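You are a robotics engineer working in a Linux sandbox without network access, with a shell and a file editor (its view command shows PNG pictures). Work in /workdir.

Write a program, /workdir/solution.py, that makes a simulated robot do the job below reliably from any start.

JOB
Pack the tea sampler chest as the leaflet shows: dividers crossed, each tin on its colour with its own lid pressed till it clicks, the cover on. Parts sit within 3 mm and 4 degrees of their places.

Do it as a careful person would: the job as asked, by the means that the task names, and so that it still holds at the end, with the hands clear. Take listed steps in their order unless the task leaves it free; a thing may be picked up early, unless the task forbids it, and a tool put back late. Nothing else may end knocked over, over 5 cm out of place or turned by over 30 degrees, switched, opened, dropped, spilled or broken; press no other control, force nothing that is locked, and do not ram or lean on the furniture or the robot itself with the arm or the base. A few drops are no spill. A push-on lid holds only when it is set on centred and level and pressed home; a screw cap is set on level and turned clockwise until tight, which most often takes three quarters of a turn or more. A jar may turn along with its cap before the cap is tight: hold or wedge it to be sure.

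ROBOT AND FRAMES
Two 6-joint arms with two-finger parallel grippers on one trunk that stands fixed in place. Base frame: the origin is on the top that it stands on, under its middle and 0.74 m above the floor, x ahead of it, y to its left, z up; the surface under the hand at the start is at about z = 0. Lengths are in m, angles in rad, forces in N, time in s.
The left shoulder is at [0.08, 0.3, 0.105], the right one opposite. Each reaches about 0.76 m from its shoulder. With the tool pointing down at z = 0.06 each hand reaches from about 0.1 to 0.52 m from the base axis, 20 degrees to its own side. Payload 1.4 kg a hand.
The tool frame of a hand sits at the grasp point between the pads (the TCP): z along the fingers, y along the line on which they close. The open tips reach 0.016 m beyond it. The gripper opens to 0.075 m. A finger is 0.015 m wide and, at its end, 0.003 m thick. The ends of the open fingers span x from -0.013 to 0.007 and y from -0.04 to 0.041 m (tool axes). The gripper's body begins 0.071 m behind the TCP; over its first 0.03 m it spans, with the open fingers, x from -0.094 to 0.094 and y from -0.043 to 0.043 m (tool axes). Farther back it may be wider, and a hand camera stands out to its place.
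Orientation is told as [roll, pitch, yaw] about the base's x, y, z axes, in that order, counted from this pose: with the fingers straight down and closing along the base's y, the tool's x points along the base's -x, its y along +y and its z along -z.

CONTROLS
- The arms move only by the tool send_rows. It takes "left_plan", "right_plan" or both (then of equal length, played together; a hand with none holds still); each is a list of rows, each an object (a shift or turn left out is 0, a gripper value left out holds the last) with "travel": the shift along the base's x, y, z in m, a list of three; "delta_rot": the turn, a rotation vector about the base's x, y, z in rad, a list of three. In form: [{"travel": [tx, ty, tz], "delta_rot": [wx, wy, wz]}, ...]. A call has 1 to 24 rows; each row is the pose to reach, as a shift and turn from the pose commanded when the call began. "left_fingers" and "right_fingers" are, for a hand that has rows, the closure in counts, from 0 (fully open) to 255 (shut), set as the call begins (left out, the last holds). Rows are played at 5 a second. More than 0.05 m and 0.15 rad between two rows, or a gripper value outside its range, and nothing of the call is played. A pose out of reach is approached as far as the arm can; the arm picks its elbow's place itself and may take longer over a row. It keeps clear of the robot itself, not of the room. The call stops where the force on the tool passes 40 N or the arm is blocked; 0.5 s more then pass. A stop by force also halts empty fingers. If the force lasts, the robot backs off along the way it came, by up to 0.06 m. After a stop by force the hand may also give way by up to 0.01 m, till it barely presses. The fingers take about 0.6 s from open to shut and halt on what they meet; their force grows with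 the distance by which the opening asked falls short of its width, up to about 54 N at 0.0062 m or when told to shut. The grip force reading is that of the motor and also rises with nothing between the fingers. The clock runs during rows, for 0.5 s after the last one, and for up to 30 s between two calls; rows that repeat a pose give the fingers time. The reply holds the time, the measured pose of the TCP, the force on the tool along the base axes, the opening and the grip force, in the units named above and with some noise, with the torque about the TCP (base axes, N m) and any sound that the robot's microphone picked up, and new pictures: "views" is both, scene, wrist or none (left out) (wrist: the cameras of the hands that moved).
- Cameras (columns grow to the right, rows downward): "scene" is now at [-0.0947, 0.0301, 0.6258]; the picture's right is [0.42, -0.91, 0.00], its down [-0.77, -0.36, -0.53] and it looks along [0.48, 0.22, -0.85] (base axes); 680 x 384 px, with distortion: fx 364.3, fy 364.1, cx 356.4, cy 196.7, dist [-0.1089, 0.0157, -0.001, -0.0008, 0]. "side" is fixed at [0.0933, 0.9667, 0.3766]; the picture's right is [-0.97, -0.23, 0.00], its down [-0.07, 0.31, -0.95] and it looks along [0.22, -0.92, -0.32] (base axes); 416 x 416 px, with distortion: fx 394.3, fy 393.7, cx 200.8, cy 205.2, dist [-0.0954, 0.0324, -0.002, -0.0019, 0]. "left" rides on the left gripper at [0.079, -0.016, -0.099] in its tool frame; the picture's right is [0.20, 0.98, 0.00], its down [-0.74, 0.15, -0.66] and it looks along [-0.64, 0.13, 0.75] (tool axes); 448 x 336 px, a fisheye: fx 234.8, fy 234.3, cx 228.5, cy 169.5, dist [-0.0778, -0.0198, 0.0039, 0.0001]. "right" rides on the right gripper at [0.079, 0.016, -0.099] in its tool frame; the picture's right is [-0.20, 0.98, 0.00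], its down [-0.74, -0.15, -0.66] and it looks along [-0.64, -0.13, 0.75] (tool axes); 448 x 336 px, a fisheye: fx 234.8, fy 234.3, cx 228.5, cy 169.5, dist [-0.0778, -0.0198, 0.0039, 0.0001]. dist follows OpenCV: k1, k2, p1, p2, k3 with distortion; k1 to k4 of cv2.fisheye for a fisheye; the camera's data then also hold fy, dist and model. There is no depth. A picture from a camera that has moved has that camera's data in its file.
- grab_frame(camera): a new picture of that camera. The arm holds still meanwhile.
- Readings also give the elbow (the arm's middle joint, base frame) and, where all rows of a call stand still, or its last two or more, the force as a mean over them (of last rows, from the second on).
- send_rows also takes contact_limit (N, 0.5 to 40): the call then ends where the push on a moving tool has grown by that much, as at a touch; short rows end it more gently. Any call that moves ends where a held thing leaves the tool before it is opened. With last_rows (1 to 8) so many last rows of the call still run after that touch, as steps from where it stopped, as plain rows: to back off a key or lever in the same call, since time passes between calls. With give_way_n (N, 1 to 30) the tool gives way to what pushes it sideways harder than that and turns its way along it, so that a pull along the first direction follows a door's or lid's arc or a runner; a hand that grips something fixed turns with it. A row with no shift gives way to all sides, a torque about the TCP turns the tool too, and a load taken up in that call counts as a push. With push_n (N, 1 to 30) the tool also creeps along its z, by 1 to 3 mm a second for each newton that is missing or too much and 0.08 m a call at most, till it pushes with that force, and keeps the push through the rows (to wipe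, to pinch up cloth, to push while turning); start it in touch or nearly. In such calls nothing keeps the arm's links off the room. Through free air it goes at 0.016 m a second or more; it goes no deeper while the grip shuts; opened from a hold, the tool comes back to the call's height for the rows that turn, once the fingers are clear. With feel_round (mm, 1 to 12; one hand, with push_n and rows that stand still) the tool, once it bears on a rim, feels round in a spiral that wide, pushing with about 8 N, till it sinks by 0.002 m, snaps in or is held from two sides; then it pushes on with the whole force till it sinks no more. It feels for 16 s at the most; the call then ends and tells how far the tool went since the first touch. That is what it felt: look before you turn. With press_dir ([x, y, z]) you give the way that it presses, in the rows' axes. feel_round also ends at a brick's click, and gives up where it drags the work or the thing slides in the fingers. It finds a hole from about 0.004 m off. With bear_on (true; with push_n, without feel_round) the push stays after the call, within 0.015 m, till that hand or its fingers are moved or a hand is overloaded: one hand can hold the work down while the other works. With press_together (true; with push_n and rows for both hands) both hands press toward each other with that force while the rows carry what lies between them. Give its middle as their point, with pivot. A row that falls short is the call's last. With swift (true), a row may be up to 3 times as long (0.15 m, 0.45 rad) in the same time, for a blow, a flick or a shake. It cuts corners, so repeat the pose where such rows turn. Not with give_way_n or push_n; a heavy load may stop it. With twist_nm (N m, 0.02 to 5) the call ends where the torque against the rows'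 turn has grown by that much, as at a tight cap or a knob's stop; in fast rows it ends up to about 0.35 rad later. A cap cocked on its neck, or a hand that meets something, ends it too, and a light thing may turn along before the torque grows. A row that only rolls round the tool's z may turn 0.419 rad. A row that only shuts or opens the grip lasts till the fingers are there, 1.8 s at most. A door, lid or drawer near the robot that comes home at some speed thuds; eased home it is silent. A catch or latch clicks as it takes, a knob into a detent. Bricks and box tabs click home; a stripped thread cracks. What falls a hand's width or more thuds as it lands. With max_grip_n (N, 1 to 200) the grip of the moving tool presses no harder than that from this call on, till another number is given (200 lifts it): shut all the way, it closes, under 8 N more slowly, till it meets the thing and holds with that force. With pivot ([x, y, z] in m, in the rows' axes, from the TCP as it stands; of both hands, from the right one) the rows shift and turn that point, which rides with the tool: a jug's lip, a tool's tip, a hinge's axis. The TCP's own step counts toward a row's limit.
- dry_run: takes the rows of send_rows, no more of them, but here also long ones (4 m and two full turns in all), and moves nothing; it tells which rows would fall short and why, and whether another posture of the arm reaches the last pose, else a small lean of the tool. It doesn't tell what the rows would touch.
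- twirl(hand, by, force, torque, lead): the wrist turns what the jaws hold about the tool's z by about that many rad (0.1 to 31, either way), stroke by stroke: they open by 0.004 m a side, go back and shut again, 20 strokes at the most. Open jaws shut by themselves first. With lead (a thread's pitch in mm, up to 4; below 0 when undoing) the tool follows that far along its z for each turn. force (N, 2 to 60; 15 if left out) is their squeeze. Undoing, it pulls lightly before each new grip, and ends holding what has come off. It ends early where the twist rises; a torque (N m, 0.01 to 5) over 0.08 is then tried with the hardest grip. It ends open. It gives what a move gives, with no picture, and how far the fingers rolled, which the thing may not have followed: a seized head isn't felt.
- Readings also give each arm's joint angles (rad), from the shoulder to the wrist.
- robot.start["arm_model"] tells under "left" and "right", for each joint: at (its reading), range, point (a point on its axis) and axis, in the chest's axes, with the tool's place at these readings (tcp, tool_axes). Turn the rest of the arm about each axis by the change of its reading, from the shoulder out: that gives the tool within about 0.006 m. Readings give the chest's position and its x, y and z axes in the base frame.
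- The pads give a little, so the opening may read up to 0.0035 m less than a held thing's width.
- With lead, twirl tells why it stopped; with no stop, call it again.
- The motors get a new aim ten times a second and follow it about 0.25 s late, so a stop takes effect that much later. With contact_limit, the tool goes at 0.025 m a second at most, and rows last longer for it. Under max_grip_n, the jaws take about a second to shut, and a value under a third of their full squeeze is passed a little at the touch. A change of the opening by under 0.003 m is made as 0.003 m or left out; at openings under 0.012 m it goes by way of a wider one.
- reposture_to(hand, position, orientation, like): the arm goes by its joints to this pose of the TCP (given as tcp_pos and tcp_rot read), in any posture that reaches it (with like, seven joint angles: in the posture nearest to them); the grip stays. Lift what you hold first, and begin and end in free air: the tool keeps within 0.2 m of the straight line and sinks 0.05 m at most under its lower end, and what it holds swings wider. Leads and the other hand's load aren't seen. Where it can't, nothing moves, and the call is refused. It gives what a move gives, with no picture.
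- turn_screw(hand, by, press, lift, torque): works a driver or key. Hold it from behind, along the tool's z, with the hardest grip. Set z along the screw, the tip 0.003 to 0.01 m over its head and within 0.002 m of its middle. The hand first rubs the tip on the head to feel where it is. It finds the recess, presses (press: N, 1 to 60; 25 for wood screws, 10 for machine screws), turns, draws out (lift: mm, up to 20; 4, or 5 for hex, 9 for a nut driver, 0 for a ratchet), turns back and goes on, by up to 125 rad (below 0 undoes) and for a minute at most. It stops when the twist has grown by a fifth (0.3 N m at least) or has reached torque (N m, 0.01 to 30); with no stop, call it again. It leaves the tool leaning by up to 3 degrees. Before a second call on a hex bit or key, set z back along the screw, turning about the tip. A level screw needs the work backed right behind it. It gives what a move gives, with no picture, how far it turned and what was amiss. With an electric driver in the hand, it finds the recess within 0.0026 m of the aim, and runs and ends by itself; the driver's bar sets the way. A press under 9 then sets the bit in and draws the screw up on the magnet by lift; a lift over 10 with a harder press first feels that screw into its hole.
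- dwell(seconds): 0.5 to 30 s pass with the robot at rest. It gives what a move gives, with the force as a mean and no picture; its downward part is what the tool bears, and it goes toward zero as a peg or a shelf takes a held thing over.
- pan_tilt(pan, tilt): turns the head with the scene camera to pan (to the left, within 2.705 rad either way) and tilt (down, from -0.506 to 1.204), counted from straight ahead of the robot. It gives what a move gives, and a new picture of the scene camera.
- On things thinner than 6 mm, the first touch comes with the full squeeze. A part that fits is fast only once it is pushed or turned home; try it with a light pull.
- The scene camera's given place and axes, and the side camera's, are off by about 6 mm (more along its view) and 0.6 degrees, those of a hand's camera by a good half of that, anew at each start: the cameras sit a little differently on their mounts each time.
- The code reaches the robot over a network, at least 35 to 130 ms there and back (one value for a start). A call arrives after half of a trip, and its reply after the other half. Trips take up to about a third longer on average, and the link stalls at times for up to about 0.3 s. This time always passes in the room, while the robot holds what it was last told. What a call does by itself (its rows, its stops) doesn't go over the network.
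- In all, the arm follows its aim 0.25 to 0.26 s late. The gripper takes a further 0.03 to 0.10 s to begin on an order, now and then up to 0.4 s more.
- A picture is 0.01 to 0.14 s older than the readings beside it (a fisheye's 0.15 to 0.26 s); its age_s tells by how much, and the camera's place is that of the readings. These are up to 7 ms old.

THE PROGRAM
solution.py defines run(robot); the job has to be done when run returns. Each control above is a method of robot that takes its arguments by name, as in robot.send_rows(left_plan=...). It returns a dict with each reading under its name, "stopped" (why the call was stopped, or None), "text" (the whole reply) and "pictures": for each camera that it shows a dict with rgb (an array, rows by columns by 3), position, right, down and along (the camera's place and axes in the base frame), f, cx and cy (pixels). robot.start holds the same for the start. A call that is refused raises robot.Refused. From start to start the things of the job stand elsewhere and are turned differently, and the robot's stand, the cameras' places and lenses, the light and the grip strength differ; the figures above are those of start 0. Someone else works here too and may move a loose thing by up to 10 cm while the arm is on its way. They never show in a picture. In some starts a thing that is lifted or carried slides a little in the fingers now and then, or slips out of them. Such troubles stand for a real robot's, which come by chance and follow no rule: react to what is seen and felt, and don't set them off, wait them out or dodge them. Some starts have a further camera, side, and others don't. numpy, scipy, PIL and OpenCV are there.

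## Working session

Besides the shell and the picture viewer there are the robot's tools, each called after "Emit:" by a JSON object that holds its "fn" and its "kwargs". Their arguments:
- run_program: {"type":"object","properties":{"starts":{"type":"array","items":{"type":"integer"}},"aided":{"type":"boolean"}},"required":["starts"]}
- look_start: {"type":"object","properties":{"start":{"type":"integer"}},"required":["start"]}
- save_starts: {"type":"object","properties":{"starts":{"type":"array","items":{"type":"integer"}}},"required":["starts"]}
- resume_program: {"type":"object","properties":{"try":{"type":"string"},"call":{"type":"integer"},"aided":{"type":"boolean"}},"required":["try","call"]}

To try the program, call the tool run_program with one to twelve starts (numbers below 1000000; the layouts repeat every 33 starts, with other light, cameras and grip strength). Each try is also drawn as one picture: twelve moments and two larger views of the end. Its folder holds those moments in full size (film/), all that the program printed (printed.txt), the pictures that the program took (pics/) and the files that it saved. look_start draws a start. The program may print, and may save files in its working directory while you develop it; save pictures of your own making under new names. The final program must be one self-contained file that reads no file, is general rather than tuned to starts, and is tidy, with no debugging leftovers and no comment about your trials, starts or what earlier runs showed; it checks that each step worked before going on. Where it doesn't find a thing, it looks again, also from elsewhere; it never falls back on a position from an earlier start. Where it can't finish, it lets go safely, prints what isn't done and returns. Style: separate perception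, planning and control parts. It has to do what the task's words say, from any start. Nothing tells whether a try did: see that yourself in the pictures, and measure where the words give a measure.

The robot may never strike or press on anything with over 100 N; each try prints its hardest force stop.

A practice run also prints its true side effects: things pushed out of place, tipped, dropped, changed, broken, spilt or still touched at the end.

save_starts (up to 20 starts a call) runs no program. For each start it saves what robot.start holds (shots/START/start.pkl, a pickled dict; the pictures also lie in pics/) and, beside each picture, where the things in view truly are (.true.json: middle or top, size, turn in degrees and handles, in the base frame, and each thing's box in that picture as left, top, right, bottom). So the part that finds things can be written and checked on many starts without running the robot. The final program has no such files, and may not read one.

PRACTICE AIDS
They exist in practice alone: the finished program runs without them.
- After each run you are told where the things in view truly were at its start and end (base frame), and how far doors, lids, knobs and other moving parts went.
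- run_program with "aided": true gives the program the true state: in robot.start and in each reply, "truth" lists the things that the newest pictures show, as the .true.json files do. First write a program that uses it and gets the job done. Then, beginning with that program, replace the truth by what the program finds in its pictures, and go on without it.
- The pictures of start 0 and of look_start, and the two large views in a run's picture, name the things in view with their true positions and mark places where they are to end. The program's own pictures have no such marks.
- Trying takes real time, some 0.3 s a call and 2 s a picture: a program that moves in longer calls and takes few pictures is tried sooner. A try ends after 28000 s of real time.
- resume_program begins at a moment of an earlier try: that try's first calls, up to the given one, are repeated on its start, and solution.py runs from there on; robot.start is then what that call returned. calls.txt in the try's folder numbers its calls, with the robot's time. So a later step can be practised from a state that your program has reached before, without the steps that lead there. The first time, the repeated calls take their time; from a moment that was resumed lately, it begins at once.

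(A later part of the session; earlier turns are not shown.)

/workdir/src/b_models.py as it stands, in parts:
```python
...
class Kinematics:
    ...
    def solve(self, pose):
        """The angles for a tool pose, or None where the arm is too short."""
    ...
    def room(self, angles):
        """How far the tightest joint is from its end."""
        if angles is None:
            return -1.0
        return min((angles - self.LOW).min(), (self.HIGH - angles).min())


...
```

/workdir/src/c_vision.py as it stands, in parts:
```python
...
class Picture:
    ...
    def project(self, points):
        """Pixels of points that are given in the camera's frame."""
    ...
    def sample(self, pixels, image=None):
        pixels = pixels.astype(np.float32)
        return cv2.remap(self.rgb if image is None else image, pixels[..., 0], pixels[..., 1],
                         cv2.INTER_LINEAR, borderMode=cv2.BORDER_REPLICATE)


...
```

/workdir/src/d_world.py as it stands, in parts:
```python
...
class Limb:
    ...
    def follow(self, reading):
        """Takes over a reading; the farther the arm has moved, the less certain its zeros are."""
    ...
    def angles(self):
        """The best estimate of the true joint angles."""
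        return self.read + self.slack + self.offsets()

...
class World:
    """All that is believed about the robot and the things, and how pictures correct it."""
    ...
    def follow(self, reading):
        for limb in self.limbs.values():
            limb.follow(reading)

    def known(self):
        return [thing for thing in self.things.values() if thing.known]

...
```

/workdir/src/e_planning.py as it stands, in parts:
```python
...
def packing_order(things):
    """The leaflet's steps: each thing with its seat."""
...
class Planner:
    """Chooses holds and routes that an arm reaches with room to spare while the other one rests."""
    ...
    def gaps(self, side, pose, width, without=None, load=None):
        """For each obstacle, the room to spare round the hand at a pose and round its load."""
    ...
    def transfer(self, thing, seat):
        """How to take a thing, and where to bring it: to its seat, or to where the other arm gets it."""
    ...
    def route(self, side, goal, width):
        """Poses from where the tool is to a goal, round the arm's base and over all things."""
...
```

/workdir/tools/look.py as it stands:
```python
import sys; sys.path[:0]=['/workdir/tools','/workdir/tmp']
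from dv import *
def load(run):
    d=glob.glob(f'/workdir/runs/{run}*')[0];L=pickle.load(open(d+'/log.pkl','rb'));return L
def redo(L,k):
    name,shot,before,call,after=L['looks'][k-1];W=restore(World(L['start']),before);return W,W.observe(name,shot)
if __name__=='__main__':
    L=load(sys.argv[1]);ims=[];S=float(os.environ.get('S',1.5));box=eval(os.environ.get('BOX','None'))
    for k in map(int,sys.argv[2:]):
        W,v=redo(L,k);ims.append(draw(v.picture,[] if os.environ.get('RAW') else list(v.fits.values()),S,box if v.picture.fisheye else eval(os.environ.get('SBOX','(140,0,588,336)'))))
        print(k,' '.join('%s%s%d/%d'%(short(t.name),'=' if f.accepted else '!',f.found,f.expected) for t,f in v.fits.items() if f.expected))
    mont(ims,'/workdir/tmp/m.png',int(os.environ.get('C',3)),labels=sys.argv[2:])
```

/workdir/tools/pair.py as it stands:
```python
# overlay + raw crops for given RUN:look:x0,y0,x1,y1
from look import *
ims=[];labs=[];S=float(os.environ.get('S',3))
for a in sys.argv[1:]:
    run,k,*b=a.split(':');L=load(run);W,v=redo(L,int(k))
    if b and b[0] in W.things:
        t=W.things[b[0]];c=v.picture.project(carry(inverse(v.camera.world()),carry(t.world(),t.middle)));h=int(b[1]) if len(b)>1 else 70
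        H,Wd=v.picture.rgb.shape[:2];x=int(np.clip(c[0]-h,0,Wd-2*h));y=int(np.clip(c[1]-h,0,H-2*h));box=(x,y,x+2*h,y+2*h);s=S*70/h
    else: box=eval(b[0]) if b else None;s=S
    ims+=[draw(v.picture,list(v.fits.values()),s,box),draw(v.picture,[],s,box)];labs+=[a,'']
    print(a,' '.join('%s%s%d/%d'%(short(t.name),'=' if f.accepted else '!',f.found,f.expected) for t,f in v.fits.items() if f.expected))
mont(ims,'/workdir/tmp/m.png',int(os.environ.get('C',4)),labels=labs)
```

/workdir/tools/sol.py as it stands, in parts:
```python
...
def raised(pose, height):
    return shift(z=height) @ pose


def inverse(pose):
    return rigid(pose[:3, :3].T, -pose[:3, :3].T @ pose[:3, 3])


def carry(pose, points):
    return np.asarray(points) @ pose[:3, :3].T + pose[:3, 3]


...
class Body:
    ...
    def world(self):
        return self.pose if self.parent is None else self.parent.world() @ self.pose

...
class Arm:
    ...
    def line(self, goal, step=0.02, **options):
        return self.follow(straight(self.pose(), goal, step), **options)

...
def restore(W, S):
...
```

```bash
cd /workdir; for s in 8 22 28; do echo == $s; grep -v ' home \| look \|truth\|lower\| aim \| set \|down \[\|left \[\|grip miss' runs/022_start$s/notes.txt | cut -c1-250 | head -60; done
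```

```text
== 8
[5/2]   survey []
[5/2] dark divider left 10 2.0 seat
[33/12] pale divider left 10 1.6 seat
[69/22] red tin left 10 2.9 seat
[69/22] SETBACK red tin the left arm has no free way
[70/22] red tin left 10 2.9 seat
[70/22] SETBACK red tin the left arm has no free way
[70/22] red tin left 10 2.9 seat
[70/22] SETBACK red tin the left arm has no free way
[70/22] red tin left 10 2.9 seat
[70/22] SETBACK red tin the left arm has no free way
[70/22] red tin left 10 2.9 seat
[70/22] SETBACK red tin the left arm has no free way
[70/22] red tin left 10 2.9 seat
[70/22] SETBACK red tin the left arm has no free way
[70/22] red tin left 10 2.9 seat
[70/22] SETBACK red tin the left arm has no free way
[70/22] red tin left 10 2.9 seat
[70/22] SETBACK red tin the left arm has no free way
== 22
[5/2]   survey []
[5/2] dark divider left 5 3.8 seat
[35/12] pale divider left 20 2.6 seat
[63/22] red tin right 30 3.9 seat
[99/33] yellow tin left 20 2.6 seat
[133/44] green tin left 10 2.2 seat
[162/55] blue tin left 10 3.0 seat
[190/66] red lid left 10 1.1 seat
[227/78]       TEXT left hand out of reach, approached as far as the arm can: row 1 (row 1: the arm would meet the robot's body; short by 0.009 m and 0.035 rad)
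[227/78]   push 8.0 [-0.5, -0.5, 2.8] [-0.  -0.4 17.1]
[228/78]       TEXT left hand out of reach, approached as far as the arm can: row 1 (row 1: the arm would meet the robot's body; short by 0.006 m and 0.017 rad)
[228/78]   push 12.0 [0.0, -0.3, 2.3] [-0.  -0.3 17. ]
[229/78]       TEXT left hand out of reach, approached as far as the arm can: row 1 (row 1: the arm would meet the robot's body; short by 0.007 m and 0.017 rad)
[229/78]   push 16.0 [-0.5, 0.3, 3.9] [-0.  -0.3 17. ]
[230/78]       TEXT left hand out of reach, approached as far as the arm can: row 1 (row 1: the arm would meet the robot's body; short by 0.006 m and 0.017 rad)
[230/78]   push 20.0 [0.1, 0.0, 3.6] [-0.  -0.3 17. ]
[231/78]       TEXT left hand out of reach, approached as far as the arm can: row 1 (row 1: the arm would meet the robot's body; short by 0.006 m and 0.017 rad)
[231/78]   push 24.0 [0.0, -0.2, 3.5] [-0.  -0.3 17. ]
[232/78]       TEXT left hand out of reach, approached as far as the arm can: row 1 (row 1: the arm would meet the robot's body; short by 0.006 m and 0.017 rad)
[232/78]   push 28.0 [-0.6, 0.5, 4.3] [-0.  -0.3 17. ]
[233/78]       TEXT left hand out of reach, approached as far as the arm can: row 1 (row 1: the arm would meet the robot's body; short by 0.005 m and 0.017 rad)
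[233/78]   push 32.0 [0.4, 0.2, 3.2] [-0.  -0.4 17. ]
[234/78]       TEXT left hand out of reach, approached as far as the arm can: row 1 (row 1: the arm would meet the robot's body; short by 0.006 m and 0.017 rad)
[234/78]   push 36.0 [0.3, 0.2, 3.4] [-0.  -0.4 17. ]
[235/78]       TEXT left hand out of reach, approached as far as the arm can: row 1 (row 1: the arm would meet the robot's body; short by 0.006 m and 0.017 rad)
[235/78]   push 40.0 [-0.1, -0.1, 4.3] [-0.  -0.4 17. ]
[236/78]       TEXT left hand out of reach, approached as far as the arm can: row 1 (row 1: the arm would meet the robot's body; short by 0.006 m and 0.017 rad)
[236/78]   push 44.0 [-1.3, 0.5, 3.9] [-0.  -0.4 17. ]
[237/78]       TEXT left hand out of reach, approached as far as the arm can: row 1 (row 1: the arm would meet the robot's body; short by 0.006 m and 0.017 rad)
[237/78]   push 48.0 [0.2, -0.7, 3.2] [-0.  -0.4 17. ]
[238/78]       TEXT left hand out of reach, approached as far as the arm can: row 1 (row 1: the arm would meet the robot's body; short by 0.006 m and 0.017 rad)
[238/78]   push 52.0 [-0.3, 0.3, 3.4] [-0.  -0.4 17. ]
[239/78]       TEXT left hand out of reach, approached as far as the arm can: row 1 (row 1: the arm would meet the robot's body; short by 0.006 m and 0.017 rad)
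[239/78]   push 56.0 [0.3, 0.2, 3.8] [-0.  -0.4 17. ]
[240/78] SETBACK red lid a move was refused: row 1 steps farther than a row can; nothing moved
[241/78] SETBACK red lid a move was refused: row 1 steps farther than a row can; nothing moved
[242/78] SETBACK red lid a move was refused: row 1 steps farther than a row can; nothing moved
[243/78] SETBACK red lid a move was refused: row 1 steps farther than a row can; nothing moved
[244/78] SETBACK red lid a move was refused: row 1 steps farther than a row can; nothing moved
[245/78] SETBACK red lid a move was refused: row 1 steps farther than a row can; nothing moved
[246/78] SETBACK red lid a move was refused: row 1 steps farther than a row can; nothing moved
== 28
[5/2]   survey []
[5/2] dark divider left 10 2.0 seat
[34/12] pale divider left 10 2.4 seat
[65/23] red tin left 10 2.2 seat
[96/34] yellow tin left 10 2.3 seat
[126/46] green tin right 20 2.6 seat
[158/57] blue tin right 20 3.8 seat
[185/68] red lid left 10 1.2 seat
[220/79]   push 8.0 [0.3, -1.2, 8.6] [-0.9  0.8 15.9]
[221/79]   push 12.0 [0.4, -0.3, 13.0] [-1.1  0.9 15.5]
[222/79]   push 16.0 [-0.7, -0.6, 16.0] [-1.7  1.1 14.3]
[223/79]       TEXT heard: snap
[223/79]   push 20.0 [-0.3, -0.4, 20.7] [-1.9  1.2 13.6]
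[226/80]   pressed True [-0.4  0.4  0. ] [-0.  -0.  48.8]
[226/80] yellow lid left 40 4.5 seat
[230/82]       dry left hand would fall short: row 4 (row 4: the arm would meet the robot's body; short by 0.017 m and 0.0 rad; no clear posture reaches the last pose fr
[230/82] SETBACK yellow lid the left arm cannot get down to it
[230/82] yellow lid left 40 4.8 seat
[234/84]       dry left hand would fall short: row 4, 5 (row 4: the arm would meet the robot's body; short by 0.003 m and 0.0 rad; no clear posture reaches the last pose
[234/84] SETBACK yellow lid the left arm cannot get down to it
[234/84] yellow lid left 40 8.4 seat
[241/87]       TEXT left hand out of reach, approached as far as the arm can: row 1 (row 1: the arm would meet the robot's body; short by 0.004 m and 0.0 rad)
[242/88] SETBACK yellow lid the fingers did not get round it
[243/88] yellow lid left 40 8.4 seat
[251/92] SETBACK yellow lid the fingers did not get round it
[252/92] yellow lid left 40 8.4 seat
[259/95]       TEXT left hand out of reach, approached as far as the arm can: row 5 (row 5: the arm would meet the robot's body; short by 0.004 m and 0.0 rad)
[260/96] SETBACK yellow lid the fingers did not get round it
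[261/96] yellow lid left 40 8.4 seat
[268/99]       TEXT left hand out of reach, approached as far as the arm can: row 5 (row 5: the arm would meet the robot's body; short by 0.008 m and 0.017 rad)
[269/100] SETBACK yellow lid the fingers did not get round it
[270/100] yellow lid left 40 8.4 seat
[272/100] SETBACK yellow lid the left arm fell short
[272/100] yellow lid left 40 8.4 seat
[279/103]       TEXT left hand out of reach, approached as far as the arm can: row 2 (row 2: the arm would meet the robot's body; short by 0.005 m and 0.0 rad)
[280/104] SETBACK yellow lid the fingers did not get round it
```

```bash
cd /workdir; for s in 17 25 31 32; do echo == $s; grep -v ' home \| look \|truth\|lower\| aim \| set \|down \[\|left \[\|grip miss\|push\|pressed' runs/022_start$s/notes.txt | cut -c1-250 | head -40; done
```

```text
== 17
[5/2]   survey []
[5/2] dark divider left 5 12.7 seat
[22/9]       TEXT left hand out of reach, approached as far as the arm can: row 1 (row 1: joint 4 at its end (1 is at the shoulder); short by 0.007 m and 0.035 rad)
[22/9] SETBACK dark divider the left arm fell short
[70/27] dark divider left 5 5.8 seat
[97/37] pale divider left 10 3.5 seat
[123/47] red tin left 10 2.9 seat
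[159/59] yellow tin left 20 2.4 seat
[191/71] green tin left 20 2.6 seat
[218/82] blue tin right 20 3.6 seat
[251/93] red lid right 30 1.7 seat
[289/104]       TEXT heard: snap
[292/105] yellow lid left 30 1.6 seat
[338/118]       TEXT heard: snap
[341/119] green lid right 20 1.5 seat
[385/130]       TEXT heard: snap
[388/131] blue lid left 10 1.1 seat
[422/142]       TEXT heard: snap
[425/143] cover left 20 0.5 seat
== 25
[5/2]   survey ['yellow lid']
[8/3]   survey ['yellow lid']
[15/5]   survey ['yellow lid']
[22/7]   survey ['yellow lid']
[27/9]   survey ['yellow lid']
[34/11]   survey []
[35/12] dark divider left 10 1.3 seat
[63/22] pale divider right 20 1.6 seat
[93/32] red tin right 20 2.4 seat
[129/44] yellow tin right 10 2.2 seat
[161/56] green tin right 10 2.1 seat
[190/67] blue tin right 20 3.5 seat
[219/78] red lid right 20 0.5 seat
[253/89]       TEXT heard: snap
[256/90] red tin right 10 5.4 seat
[290/102] yellow lid right 20 0.8 seat
[295/104]       dry right hand would fall short: row 5 (row 5: the arm would meet the robot's body; short by 0.016 m and 0.0 rad; no clear posture reaches the last pose f
[295/104] SETBACK yellow lid the right arm cannot get down to it
[295/104] yellow lid right 20 1.1 seat
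[337/115]       TEXT heard: snap
[340/116] green lid right 20 0.8 seat
[374/127]       TEXT heard: snap
[377/128] blue lid right 5 2.8 seat
[415/139]       TEXT heard: snap
[418/140] cover left 20 0.6 seat
== 31
[5/2]   survey ['red tin']
[8/3]   survey ['red tin']
[15/5]   survey ['red tin']
[22/7]   survey ['red tin']
[27/9]   survey []
[28/10] dark divider left 5 9.2 seat
[42/15] SETBACK dark divider it cannot be brought to its seat
[80/28] dark divider left 5 9.2 seat
[105/38] pale divider left 10 3.7 seat
[147/54] red tin right 30 4.2 seat
[180/65] red tin left 10 4.7 seat
[213/76] yellow tin left 10 2.4 seat
[242/87] green tin left 20 2.8 seat
[277/100] blue tin left 20 3.5 seat
[308/112] red lid left 30 1.6 seat
[344/123]       TEXT heard: snap
[347/124] yellow lid left 20 0.8 seat
[382/135]       TEXT heard: snap
[385/136] green lid right 40 4.4 seat
[429/147]       TEXT heard: snap
[432/148] blue lid left 30 3.0 seat
[471/160]       TEXT heard: snap
[474/161] cover left 20 0.2 seat
== 32
[5/2]   survey []
[5/2] dark divider left 10 2.3 seat
[78/35] SETBACK dark divider it does not go in
[214/87] dark divider left 10 3.0 seat
[241/97] pale divider left 10 2.2 seat
[268/107] red tin left 30 4.8 seat
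[296/118] yellow tin left 10 3.9 seat
[325/129] green tin left 20 2.3 seat
[352/140] blue tin left 10 3.3 seat
[380/151] red lid left 40 3.7 seat
[416/162]       TEXT heard: snap
[419/163] yellow lid left 10 0.5 seat
[452/174]       TEXT heard: snap
[455/175] green lid left 20 1.0 seat
[488/186]       TEXT heard: snap
[491/187] blue lid right 20 1.5 seat
[536/198]       TEXT heard: snap
[539/199] cover left 20 0.2 seat
```

```bash
cd /workdir; grep -v ' home ' runs/022_start31/notes.txt | cut -c1-230 | sed -n 14,42p; echo; grep -v ' home ' runs/022_start32/notes.txt | cut -c1-200 | sed -n 4,75p
```

```text
[27/9]   survey []
[28/10]       look scene lea=83/83 che=540/582 cov=590/687 dd=42/63 blo=55/64 pd=88/96 rt=27/34 bt=98/111 yt=112/119 gt=110/124 yl=81/89 rl=56/76 gl=41/43 bl=81/93
[28/10] dark divider left 5 9.2 seat
[33/11]       look scene lea=82/83 che=543/582 cov=542/601 dd=37/60 blo=57/68 pd=86/96 rt=28/34 bt=100/111 yt=112/119 gt=110/124 yl=84/89 rl=83/91 gl=87/92 bl=86/93
[33/12]       look left cov=236/243 dd=47/50 pd=35/37 blo=41/50
[36/13]       look left dd=35/52 cov=133/136 pd=34/39 blo=46/59
[38/14]       look left dd=29/53 pd=33/40 blo=37/63 cov=99/106
[39/14]   grip miss [-0.5 -0.1  1.3  0.2 -0.1  0.4]
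[42/15]       look left dd=49/51 cov=232/240 pd=33/40 blo=16/26
[42/15]       truth dd [ 2.4 -1.6  0.3] yaw 0 tilt 1/1
[42/15] SETBACK dark divider it cannot be brought to its seat
[45/16]       look scene lea=81/83 che=541/582 cov=546/605 dd=49/77 blo=64/71 pd=58/82 rt=30/37 bt=97/111 yt=112/118 gt=107/124 yl=84/88 rl=85/92 gl=87/92 bl=87/93
[45/17]       look left dd=48/51 cov=227/238 pd=36/39 blo=16/26
[45/17]       truth dd [ 1.5 -0.7 -0.3] yaw 0 tilt 1/1
[48/18]       look left dd=39/47 cov=164/166 pd=39/40 blo!17/30
[48/18]       truth dd [ 1.6 -0.3  0.1] yaw 0 tilt 1/1
[52/19]       look left dd=40/47 cov=160/166 pd=38/40 blo=17/26
[52/19]       truth dd [ 1.2 -0.4  0.3] yaw -0 tilt 1/0
[52/19]   aim [-0.2 -0.1 37.6] [-0.4 -0.3 37.8  0.6 -0.2 -0.3]
[53/19]   lower 26 [-1.3 -1.1 26.   0.2  0.1 -0.5]
[54/19]   lower -3 [-2.2 -1.7 10.7 -0.2  0.4 -0.6]
[56/20]       look scene lea=82/83 che=544/582 cov=564/655 dd=36/55 blo=63/74 pd=85/96 rt=30/37 bt=99/111 yt=111/118 gt=111/124 yl=84/88 rl=86/92 gl=86/92 bl=85/92
[56/21]       look left dd=43/45 cov=170/176 pd=39/40 blo!17/30
[56/21]       truth dd [ 1.6 -0.1 -0.3] yaw -0 tilt 1/1
[58/22]       look left dd=40/45 cov=159/164 pd=39/40 blo=18/30
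[58/22]       truth dd [ 1.2 -0.1  0.3] yaw 0 tilt 1/1
[61/23]       look left dd=40/46 cov=157/159 pd=38/39 blo=15/25
[61/23]       truth dd [ 1.9 -0.3 -0.2] yaw -0 tilt 1/1
[61/23]   aim [-0.2  0.3 37.2] [-0.1  0.1 37.3 -0.2  0.2  0. ]

[5/2] dark divider left 10 2.3 seat
[9/3]       look scene lea=129/136 che=589/611 cov=444/508 dd=92/103 blo=88/112 pd=42/57 bt=97/115 yt=103/116 rt=113/118 gt=83/107 yl=82/91 bl=89/92 gl=86/93 rl=90/94
[9/4]       look left cov=453/521 dd=57/79 pd=38/46 blo=108/127 yt=37/48
[12/5]       look left cov=317/356 dd!30/78 blo=50/78 pd=53/57 yt=39/46
[14/6]       look left cov=285/311 dd!29/88 blo=37/53 pd=37/43 yt=42/50
[15/6]   grip miss [ 0.9  0.5  1.3  0.1  0.2 -0.3]
[18/7]       look left cov=415/465 dd=41/44 pd=40/44 blo=74/114 yt=28/36
[18/7]       truth dd [3.2 0.7 0.3] yaw -1 tilt 1/1
[22/8]       look scene lea=80/87 che=508/532 cov=525/600 dd=51/76 blo=56/58 pd=40/67 bt=98/116 yt=105/116 rt=110/118 gt=89/107 yl=82/91 bl=88/92 gl=86/93 rl=86/94
[22/9]       look left cov=157/167 che=490/506 dd!7/16 yt=40/50 bt=128/135 gt=134/137 yl=86/90 rt=90/95 bl!0/41
[22/9]       truth che [ 8.2 -3.9 -0. ] yaw -0 tilt 0/0 | dd [  2.8 -16.3  -0.6] yaw 0 tilt 2/1
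[25/10]       look left cov=190/195 che=404/446 dd!4/16 yt=39/50 bt=133/136 gt=132/140 yl=87/92 rt=34/34
[25/10]       truth che [ 8.2 -4.  -0. ] yaw -0 tilt 0/0 | dd [  3.4 -16.2  -0. ] yaw 1 tilt 0/1
[28/11]       look left cov=184/192 che=412/440 dd!5/14 yt=41/46 bt=131/136 gt=113/123 yl=89/92 rt=27/27
[28/11]       truth che [ 8.2 -4.  -0. ] yaw -0 tilt 0/0 | dd [  3.4 -16.1   0.1] yaw 1 tilt 0/1
[28/11]   aim [ 0.3  0.1 36.5] [ 0.4 -0.  36.6  0.2 -0.   0. ]
[29/11]   lower 26 [ 0.4 -0.  33.8  0.1 -0.1  0. ]
[31/12]       look scene lea=98/102 che=447/485 cov=409/469 dd=32/62 blo=58/61 pd=53/72 bt=99/115 yt=103/116 rt=113/118 gt=88/107 yl=81/91 bl=88/92 gl=86/93 rl=88/94
[31/13]       look left cov=192/197 che=400/457 dd!4/10 yt=44/53 bt=132/136 gt=127/139 yl=89/91 rt=32/32
[31/13]       truth che [ 8.3 -3.8 -0. ] yaw -0 tilt 0/0 | dd [  2.9 -16.4  -1.5] yaw 1 tilt 2/0
[33/14]       look left cov=183/188 che=401/455 dd!5/14 yt=43/50 bt=133/136 gt=128/139 yl=86/91 rt=41/41
[33/14]       truth che [ 8.4 -3.8 -0. ] yaw -1 tilt 0/0 | dd [  2.6 -17.4  -0.5] yaw 0 tilt 0/2
[37/15]       look left cov=183/191 che=418/446 dd!5/14 yt=37/45 bt=132/136 gt=134/140 yl=87/91 rt=34/34
[37/15]       truth che [ 8.3 -3.8 -0. ] yaw -0 tilt 0/0 | dd [  2.4 -17.1  -1.1] yaw 1 tilt 0/2
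[37/15]   aim [-0.5 -0.1 36.4] [-0.6 -0.1 36.4 -0.   0.1  0.1]
[38/15]   lower 26 [-0.1 -0.3 34.2 -0.1 -0.   0.1]
[40/16]       look scene lea=97/103 che=459/492 cov=415/475 dd=32/62 blo=59/62 pd=55/74 bt=100/115 yt=105/116 rt=111/118 gt=89/107 yl=82/91 bl=88/92 gl=87/93 rl=86/94
[40/17]       look left cov=187/192 che=408/452 dd!6/15 yt=40/51 bt=131/136 gt=133/140 yl=89/91 rt=38/39
[40/17]       truth che [ 8.3 -3.7 -0. ] yaw -0 tilt 0/0 | dd [  2.4 -17.4  -0.3] yaw 1 tilt 1/1
[42/18]       look left cov=186/194 che=401/448 dd!6/16 yt=42/51 bt=132/136 gt=131/140 yl=87/91 rt=39/39
[42/18]       truth che [ 8.4 -3.8 -0. ] yaw -1 tilt 0/0 | dd [  2.1 -17.4  -0.2] yaw 1 tilt 1/2
[46/19]       look left cov=187/197 che=416/436 dd!5/15 yt=40/45 bt=132/136 gt=123/128 yl=84/91 rt=29/29
[46/19]       truth che [ 8.3 -3.8 -0. ] yaw -0 tilt 0/0 | dd [  2.6 -16.8  -0.9] yaw 1 tilt 0/2
[46/19]   aim [ 0.2  0.1 35.7] [ 0.7  0.6 35.6 -0.2  0.2  0.2]
[50/20]       look left cov=189/195 che=423/444 dd!5/15 yt=38/48 bt=131/136 gt=123/140 yl=87/91 rt=31/31
[50/20]       truth che [ 8.4 -3.8 -0. ] yaw -0 tilt 0/0 | dd [  2.2 -17.   -0.4] yaw 1 tilt 0/2
[50/20]   aim [-0.3 -0.1 37. ] [-0.7 -0.5 37.1 -0.2  0.1 -0.1]
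[51/20]   lower 26 [-1.  -0.4 34.2 -0.2  0.  -0.1]
[53/21]       look scene lea=99/103 che=452/489 cov=405/469 dd=35/62 blo=63/66 pd=62/77 bt=99/115 yt=106/116 rt=115/118 gt=89/107 yl=80/91 bl=89/92 gl=88/93 rl=87/94
[53/22]       look left cov=190/199 che=407/458 dd!5/13 yt=53/57 bt=131/136 gt=123/139 yl=88/93 rt=37/37
[53/22]       truth che [ 8.5 -3.7 -0. ] yaw -0 tilt 0/0 | dd [  2.1 -17.2  -1.2] yaw 2 tilt 1/2
[55/23]       look left cov=182/187 che=417/459 dd!5/15 yt=35/47 bt=132/136 gt=133/140 yl=88/92 rt=38/38
[55/23]       truth che [ 8.4 -3.8 -0. ] yaw -1 tilt 0/0 | dd [  2.  -17.5  -1.1] yaw 1 tilt 0/2
[58/24]       look left cov=180/190 che=417/450 dd!5/14 yt=39/44 bt=131/136 gt=128/140 yl=86/91 rt=32/32
[58/24]       truth che [ 8.4 -3.8 -0. ] yaw -1 tilt 0/0 | dd [  2.1 -17.4  -1. ] yaw 1 tilt 0/2
[58/24]   aim [-0.2 -0.1 37.7] [-1.1  0.1 36.5 -0.   0.1  0.2]
[61/25]       look left cov=181/189 che=416/448 dd!5/15 yt=37/43 bt=130/136 gt=134/140 yl=88/91 rt=33/33
[61/25]       truth che [ 8.4 -3.8 -0. ] yaw -1 tilt 0/0 | dd [  1.9 -17.7  -0.7] yaw 1 tilt 0/2
[61/25]   aim [-0.3 -0.2 37.8] [-0.3 -0.2 37.8 -0.1  0.1  0.2]
[62/25]   lower 26 [-0.1 -0.3 34.1 -0.1 -0.   0.4]
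[64/26]       look scene lea=98/103 che=457/492 cov=408/468 dd=32/62 blo=63/66 pd=62/77 bt=100/114 yt=103/116 rt=115/118 gt=88/107 yl=80/90 bl=89/93 gl=86/93 rl=86/94
[64/27]       look left cov=185/191 che=402/453 dd!5/14 yt=39/47 bt=132/136 gt=133/139 yl=87/91 rt=38/39
[64/27]       truth che [ 8.4 -3.7 -0. ] yaw -0 tilt 0/0 | dd [  2.6 -17.3  -1. ] yaw 1 tilt 0/2
[66/28]       look left cov=185/192 che=393/452 dd!6/16 yt=39/46 bt=132/136 gt=134/139 yl=79/91 rt=39/39 bl!0/22
[66/28]       truth che [ 8.4 -3.6 -0. ] yaw -0 tilt 0/0 | dd [  2.9 -16.7  -0. ] yaw 1 tilt 0/3
[68/29]       look left cov=183/191 che=404/450 dd!5/14 yt=37/44 bt=130/136 gt=127/139 yl=86/91 rt=33/33
[68/29]       truth che [ 8.3 -3.6 -0. ] yaw -0 tilt 0/0 | dd [  3.  -17.6  -0.7] yaw 1 tilt 0/2
[68/29]   aim [-0.  -0.3 37.6] [ 0.  -0.6 37.8 -0.2 -0.   0.1]
[69/29]   lower 26 [ 0.1 -0.6 34.4 -0.2 -0.   0.1]
[71/30]       look scene lea=99/103 che=451/483 cov=398/454 dd=31/61 blo=66/71 pd=69/81 bt=99/114 yt=103/116 rt=113/118 gt=88/107 yl=80/90 bl=88/93 gl=86/93 rl=88/94
[71/31]       look left cov=188/196 che=409/459 dd!5/11 yt=44/53 bt=132/135 gt=125/139 yl=87/93 rt=37/37
[71/31]       truth dd [  3.  -17.8  -1.2] yaw 1 tilt 1/2
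[73/32]       look left cov=190/197 che=403/442 dd!5/15 yt=40/49 bt=131/136 gt=134/139 yl=86/92 rt=37/37
[73/32]       truth che [ 8.4 -3.7 -0. ] yaw -0 tilt 0/0 | dd [  3.  -17.5  -0.9] yaw 1 tilt 0/3
[75/33]       look left cov=181/192 che=415/438 dd!5/18 yt=37/43 bt=132/136 gt=128/137 yl=90/91 rt=31/31
[75/33]       truth che [ 8.4 -3.7 -0. ] yaw -0 tilt 0/0 | dd [  2.9 -17.8  -0.9] yaw 1 tilt 0/3
[75/33]   aim [-0.1  0.3 37.3] [-0.1  0.1 36.6 -0.  -0.2 -0.2]
[76/33]   lower 26 [-0.1  0.1 34.6 -0.1 -0.4 -0.2]
[78/34]       look scene lea=98/103 che=457/489 cov=396/455 dd=35/61 blo=68/73 pd=68/81 bt=100/114 yt=104/116 rt=116/118 gt=88/107 yl=80/90 bl=88/93 gl=86/93 rl=87/94
[78/35]       look left cov=190/196 che=398/450 dd!6/15 yt=45/51 bt=132/136 gt=128/139 yl=89/93 rt=37/37
[78/35]       truth che [ 8.3 -3.5 -0. ] yaw -0 tilt 0/0 | dd [  2.5 -18.   -0.5] yaw 1 tilt 0/3
[78/35] SETBACK dark divider it does not go in
```

```bash
cd /workdir/tools; S=4 C=6 python3 pair.py "022_start32:7:(200,30,310,190)" "022_start32:9:(200,30,310,190)" "022_start32:8:dark divider:55"; grep -v ' home ' ../runs/022_start32/notes.txt | cut -c1-200 | sed -n 76,215p | grep 'truth\|SETBACK' | awk 'NR%5==0' | cut -c1-150
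```

```text
022_start32:7:(200,30,310,190) cov=415/465 dd=41/44 pd=40/44 blo=74/114 yt=28/36
022_start32:9:(200,30,310,190) cov=157/167 che=490/506 dd!7/16 yt=40/50 bt=128/135 gt=134/137 yl=86/90 rt=90/95 bl!0/41
022_start32:8:dark divider:55 lea=80/87 che=508/532 cov=525/600 dd=51/76 blo=56/58 pd=40/67 bt=98/116 yt=105/116 rt=110/118 gt=89/107 yl=82/91 bl=88/92 gl=86/93 rl=86/94
[95/42]       truth che [ 8.5 -3.4 -0. ] yaw -0 tilt 0/0 | dd [1.4 1.  1.6] yaw -0 tilt 0/1 | pd [ 0.2  1.5 -0.6] yaw 1 tilt 5/6
[111/49]       truth che [ 8.5 -3.4 -0. ] yaw -0 tilt 0/0 | dd [1.5 1.4 0.8] yaw 0 tilt 1/0
[129/55]       truth che [ 8.5 -3.2 -0. ] yaw -0 tilt 0/0 | dd [2.1 0.3 1.3] yaw -0 tilt 1/1
[149/63]       truth che [ 8.8 -3.4 -0. ] yaw -0 tilt 0/0 | dd [ 1.9  1.2 -0.3] yaw -1 tilt 0/1
[167/69]       truth che [ 8.7 -3.5 -0. ] yaw -0 tilt 0/0 | dd [2.9 1.2 0.2] yaw -0 tilt 1/1
[182/76]       truth che [ 8.7 -3.6 -0. ] yaw -0 tilt 0/0 | dd [ 3.3  1.5 -0. ] yaw -0 tilt 1/1
[198/82]       truth che [ 8.4 -3.6 -0. ] yaw -0 tilt 0/0 | dd [ 3.3  0.8 -0.4] yaw -0 tilt 1/0
[218/89]       truth che [ 8.6 -3.6 -0. ] yaw -0 tilt 0/0
```

View /workdir/tmp/m.png

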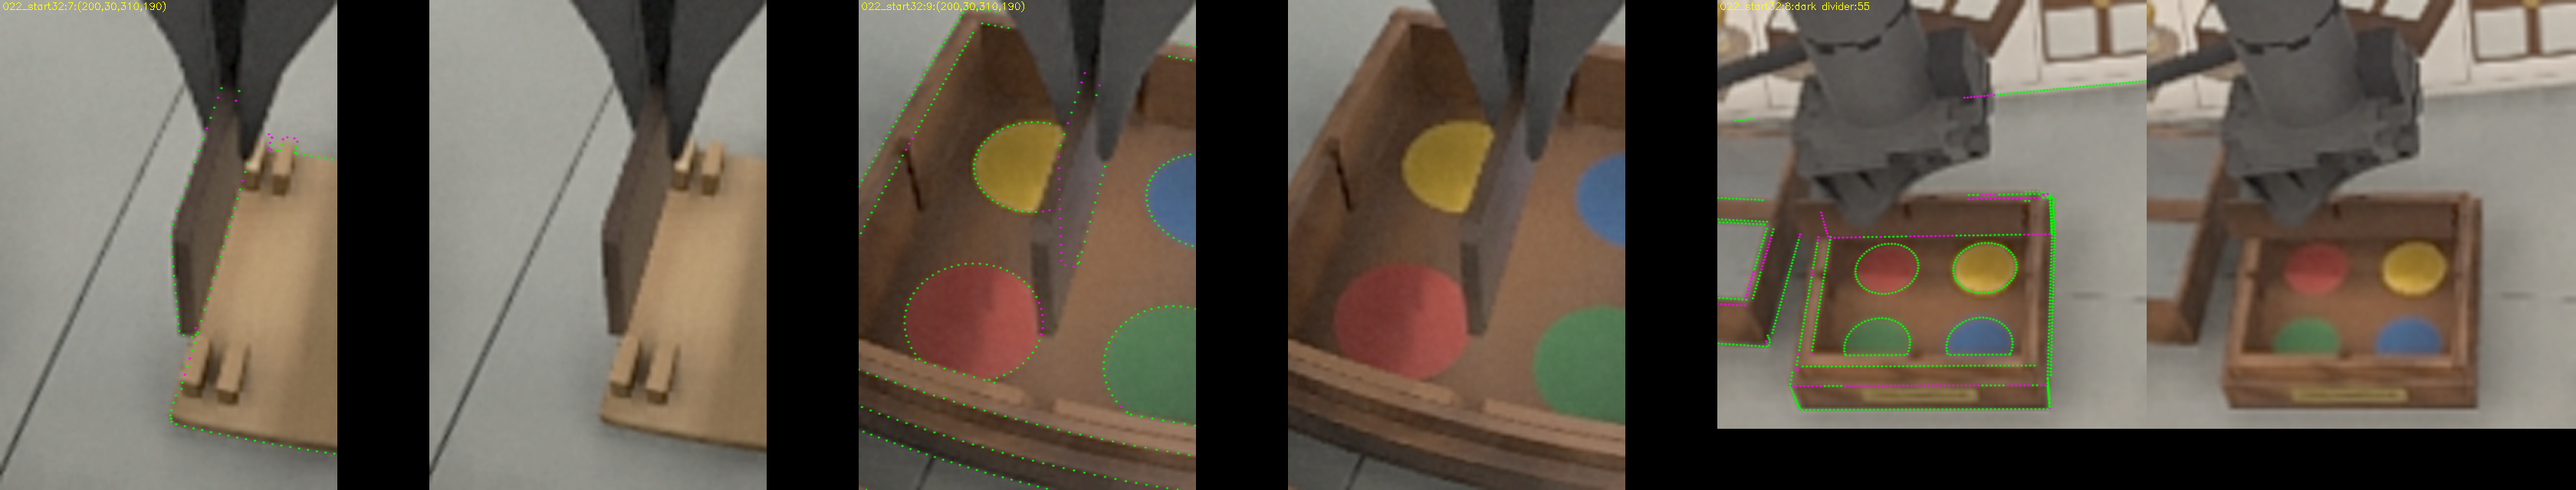

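```bash
cd /workdir; grep -v ' home ' runs/022_start25/notes.txt | cut -c1-200 | awk '/red tin right 20/,/yellow tin right/' | grep -v look; echo; grep -v ' home ' runs/022_start25/notes.txt | cut -c1-200 | awk '/red lid right 20/,/red tin right 10/'; cat > tmp/r1.py <<'E'
import sys; sys.path[:0]=['/workdir/tools']
from look import *
L=load('022_start8');W=restore(World(L['start']),L['looks'][21][4]);
for c in L['calls'][L['looks'][21][3]:]:
    if c[0]!='dry_run': W.follow(c[2])
P=Planner(W);S=dict(packing_order(W.things));t=W.things['red tin']
plan,_=P.transfer(t,S[t]);print(plan);goal=raised(t.world()@plan.hold,plan.rise)
print(W.limbs['left'].angles(),W.limbs['left'].kinematics.solve(goal),P.gaps('left',goal,.075)*1e3)
r=P.route('left',goal,.075);print(r is None)
print([c[2]['text'][:200] for c in L['calls'][-4:]])
E
python3 tmp/r1.py
```

```text
[93/32] red tin right 20 2.4 seat
[101/36]   grip miss [-0.4  0.6 -1.   0.2 -0.1  0.1]
[104/37]       truth rt [ 2.4 -1.2  0.3] yaw 0 tilt 0/1
[107/39]       truth rt [-0.3  1.  -0.3] yaw 0 tilt 1/1
[110/40]       truth rt [-0.5  0.3 -0.6] yaw 0 tilt 0/0
[113/41]       truth rt [-0.5  1.1 -0.3] yaw 0 tilt 0/0
[113/41]   aim [ 0.4 -0.3 36.4] [ 0.8 -0.4 35.7  0.2  0.2 -0.2]
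[114/41]   lower 26 [ 0.9 -0.4 25.   0.3  0.  -0.2]
[115/41]   lower 4 [ 0.8 -0.4  3.4  0.3  0.  -0.2]
[118/42]       truth rt [-0.1  1.  -0.2] yaw 0 tilt 0/1
[118/42]   set [-0.8 -0.2 -0.3] [-0.9 -0.6 -0.2  0.   0.3 -0. ]
[125/43]       truth rt [-0.6  1.2 -0.3] yaw 0 tilt 0/0
[125/43]   set [-0.5 -0.1 -0.3] [-0.4 -0.4 -0.3  0.   0.3 -0. ]
[125/43]   down [-0.4 -0.4 -0.3  0.   0.3 -0. ]
[129/44]   left [-1.2 -0.8  0.   0.   0.  -0. ] False
[129/44] yellow tin right 10 2.2 seat

[219/78] red lid right 20 0.5 seat
[222/79]       look scene lea=78/79 che=330/385 cov=613/693 blo=184/192 gt=78/92 bt=65/81 rt=63/77 yt=47/67 gl=80/88 bl=59/61 yl=39/39 rl=91/94
[222/80]       look right che=52/53 cov=426/607 rt=48/55 rl=83/91
[225/81]       look right che=64/69 yt=22/25 cov=199/285 rt=26/33 rl=83/92
[227/82]       look right che=71/74 yt=22/36 cov=191/248 rt=13/17 rl=89/92
[227/82]   grip miss [ 0.2  0.2  0.6  0.1 -0.1 -0.1]
[230/83]       look right che=53/53 cov=431/609 rl=77/86 rt=49/56
[230/83]       truth rl [-0.6  1.4  0.9] yaw 0 tilt 0/0
[233/84]       look scene lea=85/85 che=302/335 cov=594/692 blo=185/192 gt=75/92 bt=59/78 rt=39/49 yt=23/39 gl=82/88 rl=38/39 bl=86/90 yl=29/29
[233/85]       look right che=91/96 cov=308/404 bt=13/15 blo=36/42 gt=62/86 yt=99/107 rl=79/86 rt=60/65
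[233/85]       truth rl [-1.2  0.5  0.2] yaw 0 tilt 0/0
[236/86]       look right che=91/93 cov=282/413 bt=15/16 blo=29/36 gt=73/97 yt=100/106 rt=51/60 rl=78/86
[236/86]       truth rl [-0.6  0.9  0.5] yaw 0 tilt 0/0
[238/87]       look right che=89/92 cov=255/377 bt=18/18 gt=75/103 blo=29/37 yt=97/104 rt=42/47 rl=75/86
[238/87]       truth rl [-0.3  0.7  0.9] yaw 0 tilt 0/1
[238/87]   aim [-0.2  0.  13.1] [-0.7 -0.1 11.4 -0.3  0.   0.1]
[239/87]   lower 2 [-0.1  0.6  1.  -0.1 -0.1  0.1]
[240/87]   lower -3 [ 0.7  1.4  0.8  0.1 -0.3  0.1]
[240/87]   down [ 0.7  1.4  0.8  0.1 -0.3  0.1]
[244/88]       look right che=92/94 cov=322/414 bt=16/16 blo=35/42 gt=68/98 yt=96/106 rl=64/82
[244/88]   left [ 0.   0.   0.2 -0.1 -0.2 -0. ] False
[247/89]       look right che=105/107 cov=535/675 blo=43/53 bt=15/15 gt=61/88 yt=101/108 rl=54/71
[252/89]   push 8.0 [0.3, 0.7, 6.8] [-0.6 -0.2 16. ]
[253/89]       TEXT heard: snap
[253/89]   push 12.0 [-0.3, 0.6, 13.2] [-0.6 -0.1 14.5]
[256/90]       look right che=106/109 cov=524/661 blo=48/56 bt=16/16 gt=69/104 yt=98/107 rl=57/71
[256/90]   pressed True [-2.2 -1.6  0. ] [-0.   0.  48.5]
[256/90] red tin right 10 5.4 seat
Plan(cost=np.float64(3.167970818321692), side='left', hold=array([[-0.85,  0.5 ,  0.15, -0.  ],
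       [ 0.49,  0.87, -0.09,  0.  ],
       [-0.17,  0.  , -0.98,  0.06],
       [ 0.  ,  0.  ,  0.  ,  1.  ]]), rise=np.float64(0.085))
[ 1.3  -0.14  0.1  -0.45  0.    0.  ] [-1.58  0.54 -0.51 -0.11  0.15  1.05] [246.35 363.78 359.37 277.16 284.19 288.07  61.45 172.46 277.57 281.95 341.55 189.64 274.04 435.05  15.74  71.24  30.16  30.21  39.5   30.04 117.53 131.2  261.88  69.04
 194.98]
False
['t: 108.0\nleft_tcp_pos: [0.2875, 0.2032, 0.0809]\nleft_tcp_rot: [-0.031, -0.236, 0.078]\nleft_ft_force: [0.4, -0.4, -0.6]\nleft_torque: [-0.01, 0.05, 0.01]\nleft_width: 0.0141\nleft_grasp_force: 0.1\nleft_jo', 't: 111.2\nleft_tcp_pos: [0.2868, 0.2037, 0.1025]\nleft_tcp_rot: [-0.035, -0.243, 0.079]\nleft_ft_force: [0.4, -0.1, -0.3]\nleft_torque: [-0.01, 0.0, 0.0]\nleft_width: 0.0141\nleft_grasp_force: 0.0\nleft_join', 'every row is in reach', 't: 128.9\nleft_tcp_pos: [0.1533, 0.5988, 0.2126]\nleft_tcp_rot: [-0.023, -0.56, 1.34]\nleft_ft_force: [-0.4, -0.2, -0.6]\nleft_mean force: [0.0, -0.49, -0.49]\nleft_torque: [-0.04, 0.02, 0.02]\nleft_width: ']
```

View /workdir/runs/022_start8/film.png

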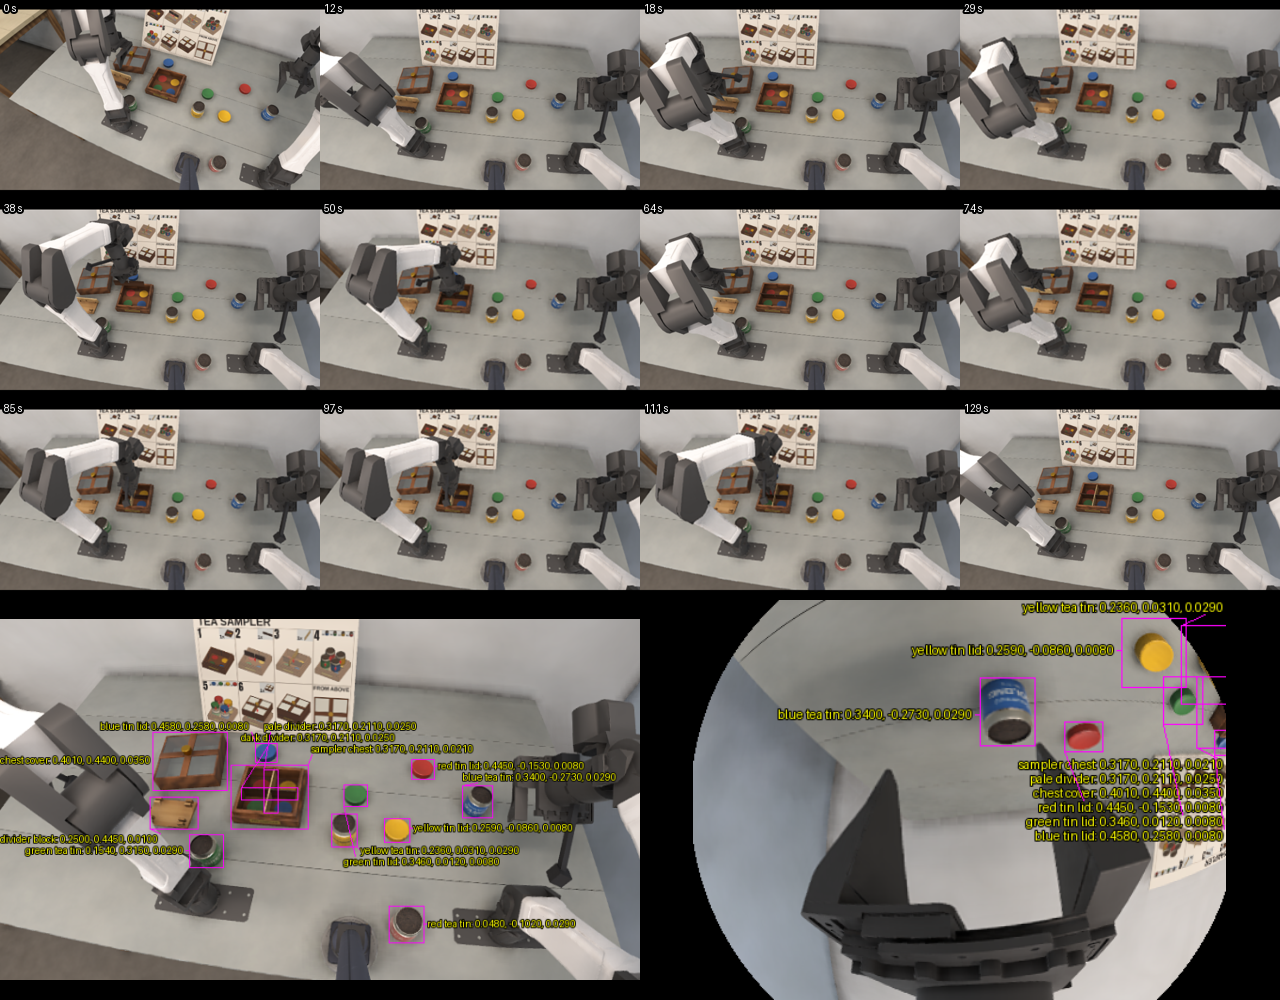

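```bash
cd /workdir; cat > tmp/r2.py <<'E'
import sys; sys.path[:0]=['/workdir/tools']
from look import *
ims=[]
for run in ('022_start8','022_start28','022_start16'):
    L=load(run);W,v=redo(L,2);cam=v.camera.world()
    xs=np.arange(-.06,.2,.001);ys=np.arange(.48,-.48,-.001)
    G=np.stack(list(np.meshgrid(xs[::-1],ys,indexing='ij'))+[np.zeros((len(xs),len(ys)))+.003],-1)
    im=v.picture.sample(v.picture.project(carry(inverse(cam),G)))[:,:,::-1].astype('uint8').copy()
    im=cv2.resize(im,None,fx=2,fy=2)
    for y in (-.4,-.3,-.2,0,.2,.3,.4): cv2.line(im,(int((.48-y)*2000),0),(int((.48-y)*2000),520),(0,255,255),1)
    for x in (0,.05,.1): cv2.line(im,(0,int((.2-x)*2000)),(1920,int((.2-x)*2000)),(0,255,255),1)
    ims.append(im)
cv2.imwrite('/workdir/tmp/m.png',np.vstack(ims))
L=load('022_start8');W=restore(World(L['start']),L['looks'][21][4]);
P=Planner(W);S=dict(packing_order(W.things));t=W.things['red tin']
plan,_=P.transfer(t,S[t]);goal=raised(t.world()@plan.hold,plan.rise)
print(W.limbs['left'].angles(),W.limbs['left'].kinematics.solve(goal),P.room('left',goal))
g0,r0=P.gaps,P.room
log=[]
P.room=lambda *a:(log.append(('r',r0(*a))),log[-1][1])[1]
P.gaps=lambda *a,**k:(lambda g:(log.append(('g',g.min(),g.argmin())),g)[1])(g0(*a,**k))
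print(P.route('left',goal,.075) is None)
import itertools
for k,grp in itertools.groupby(log,key=lambda l:l[0]): print(min(grp,key=lambda l:l[1]))
print([t.name for t in W.known()])
E
python3 tmp/r2.py
```

```text
[-0.34 -0.13  0.55 -0.58  0.06  0.38] [-1.58  0.54 -0.51 -0.11  0.15  1.05] 0.13197284131816253
True
('g', np.float64(0.0157369223121549), np.int64(14))
('r', np.float64(0.13197284131816253))
('g', np.float64(-0.009661708455889794), np.int64(14))
('r', np.float64(0.13197284131816253))
('g', np.float64(-0.009661708455889794), np.int64(14))
('r', np.float64(0.06927584928489072))
('g', np.float64(-0.009661708455889794), np.int64(14))
('r', np.float64(0.13197284131816253))
('g', np.float64(-0.009661708455889794), np.int64(14))
('r', np.float64(0.13197284131816253))
('g', np.float64(-0.009661708455889794), np.int64(14))
('r', np.float64(0.13197284131816253))
('g', np.float64(-0.009661708455889794), np.int64(14))
('r', np.float64(0.06927584928489072))
('g', np.float64(-0.009661708455889794), np.int64(14))
('r', np.float64(0.13197284131816253))
('g', np.float64(-0.009661708455889794), np.int64(14))
('r', np.float64(0.13197284131816253))
('g', np.float64(-0.02968654281427465), np.int64(14))
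('r', np.float64(0.13197284131816253))
('g', np.float64(-0.02968654281427465), np.int64(14))
('r', np.float64(0.13197284131816253))
('g', np.float64(-0.03142657626296293), np.int64(14))
('r', np.float64(0.13197284131816253))
('g', np.float64(-0.02968654281427465), np.int64(14))
('r', np.float64(0.13197284131816253))
('g', np.float64(-0.02799326164575945), np.int64(14))
('r', np.float64(0.13197284131816253))
('g', np.float64(-0.02799326164575945), np.int64(14))
('r', np.float64(0.13197284131816253))
('g', np.float64(-0.02799326164575945), np.int64(14))
('r', np.float64(0.13197284131816253))
('g', np.float64(-0.02799326164575945), np.int64(14))
['chest', 'cover', 'block', 'leaflet', 'dark divider', 'pale divider', 'red tin', 'yellow tin', 'green tin', 'blue tin', 'red lid', 'yellow lid', 'green lid', 'blue lid']
```

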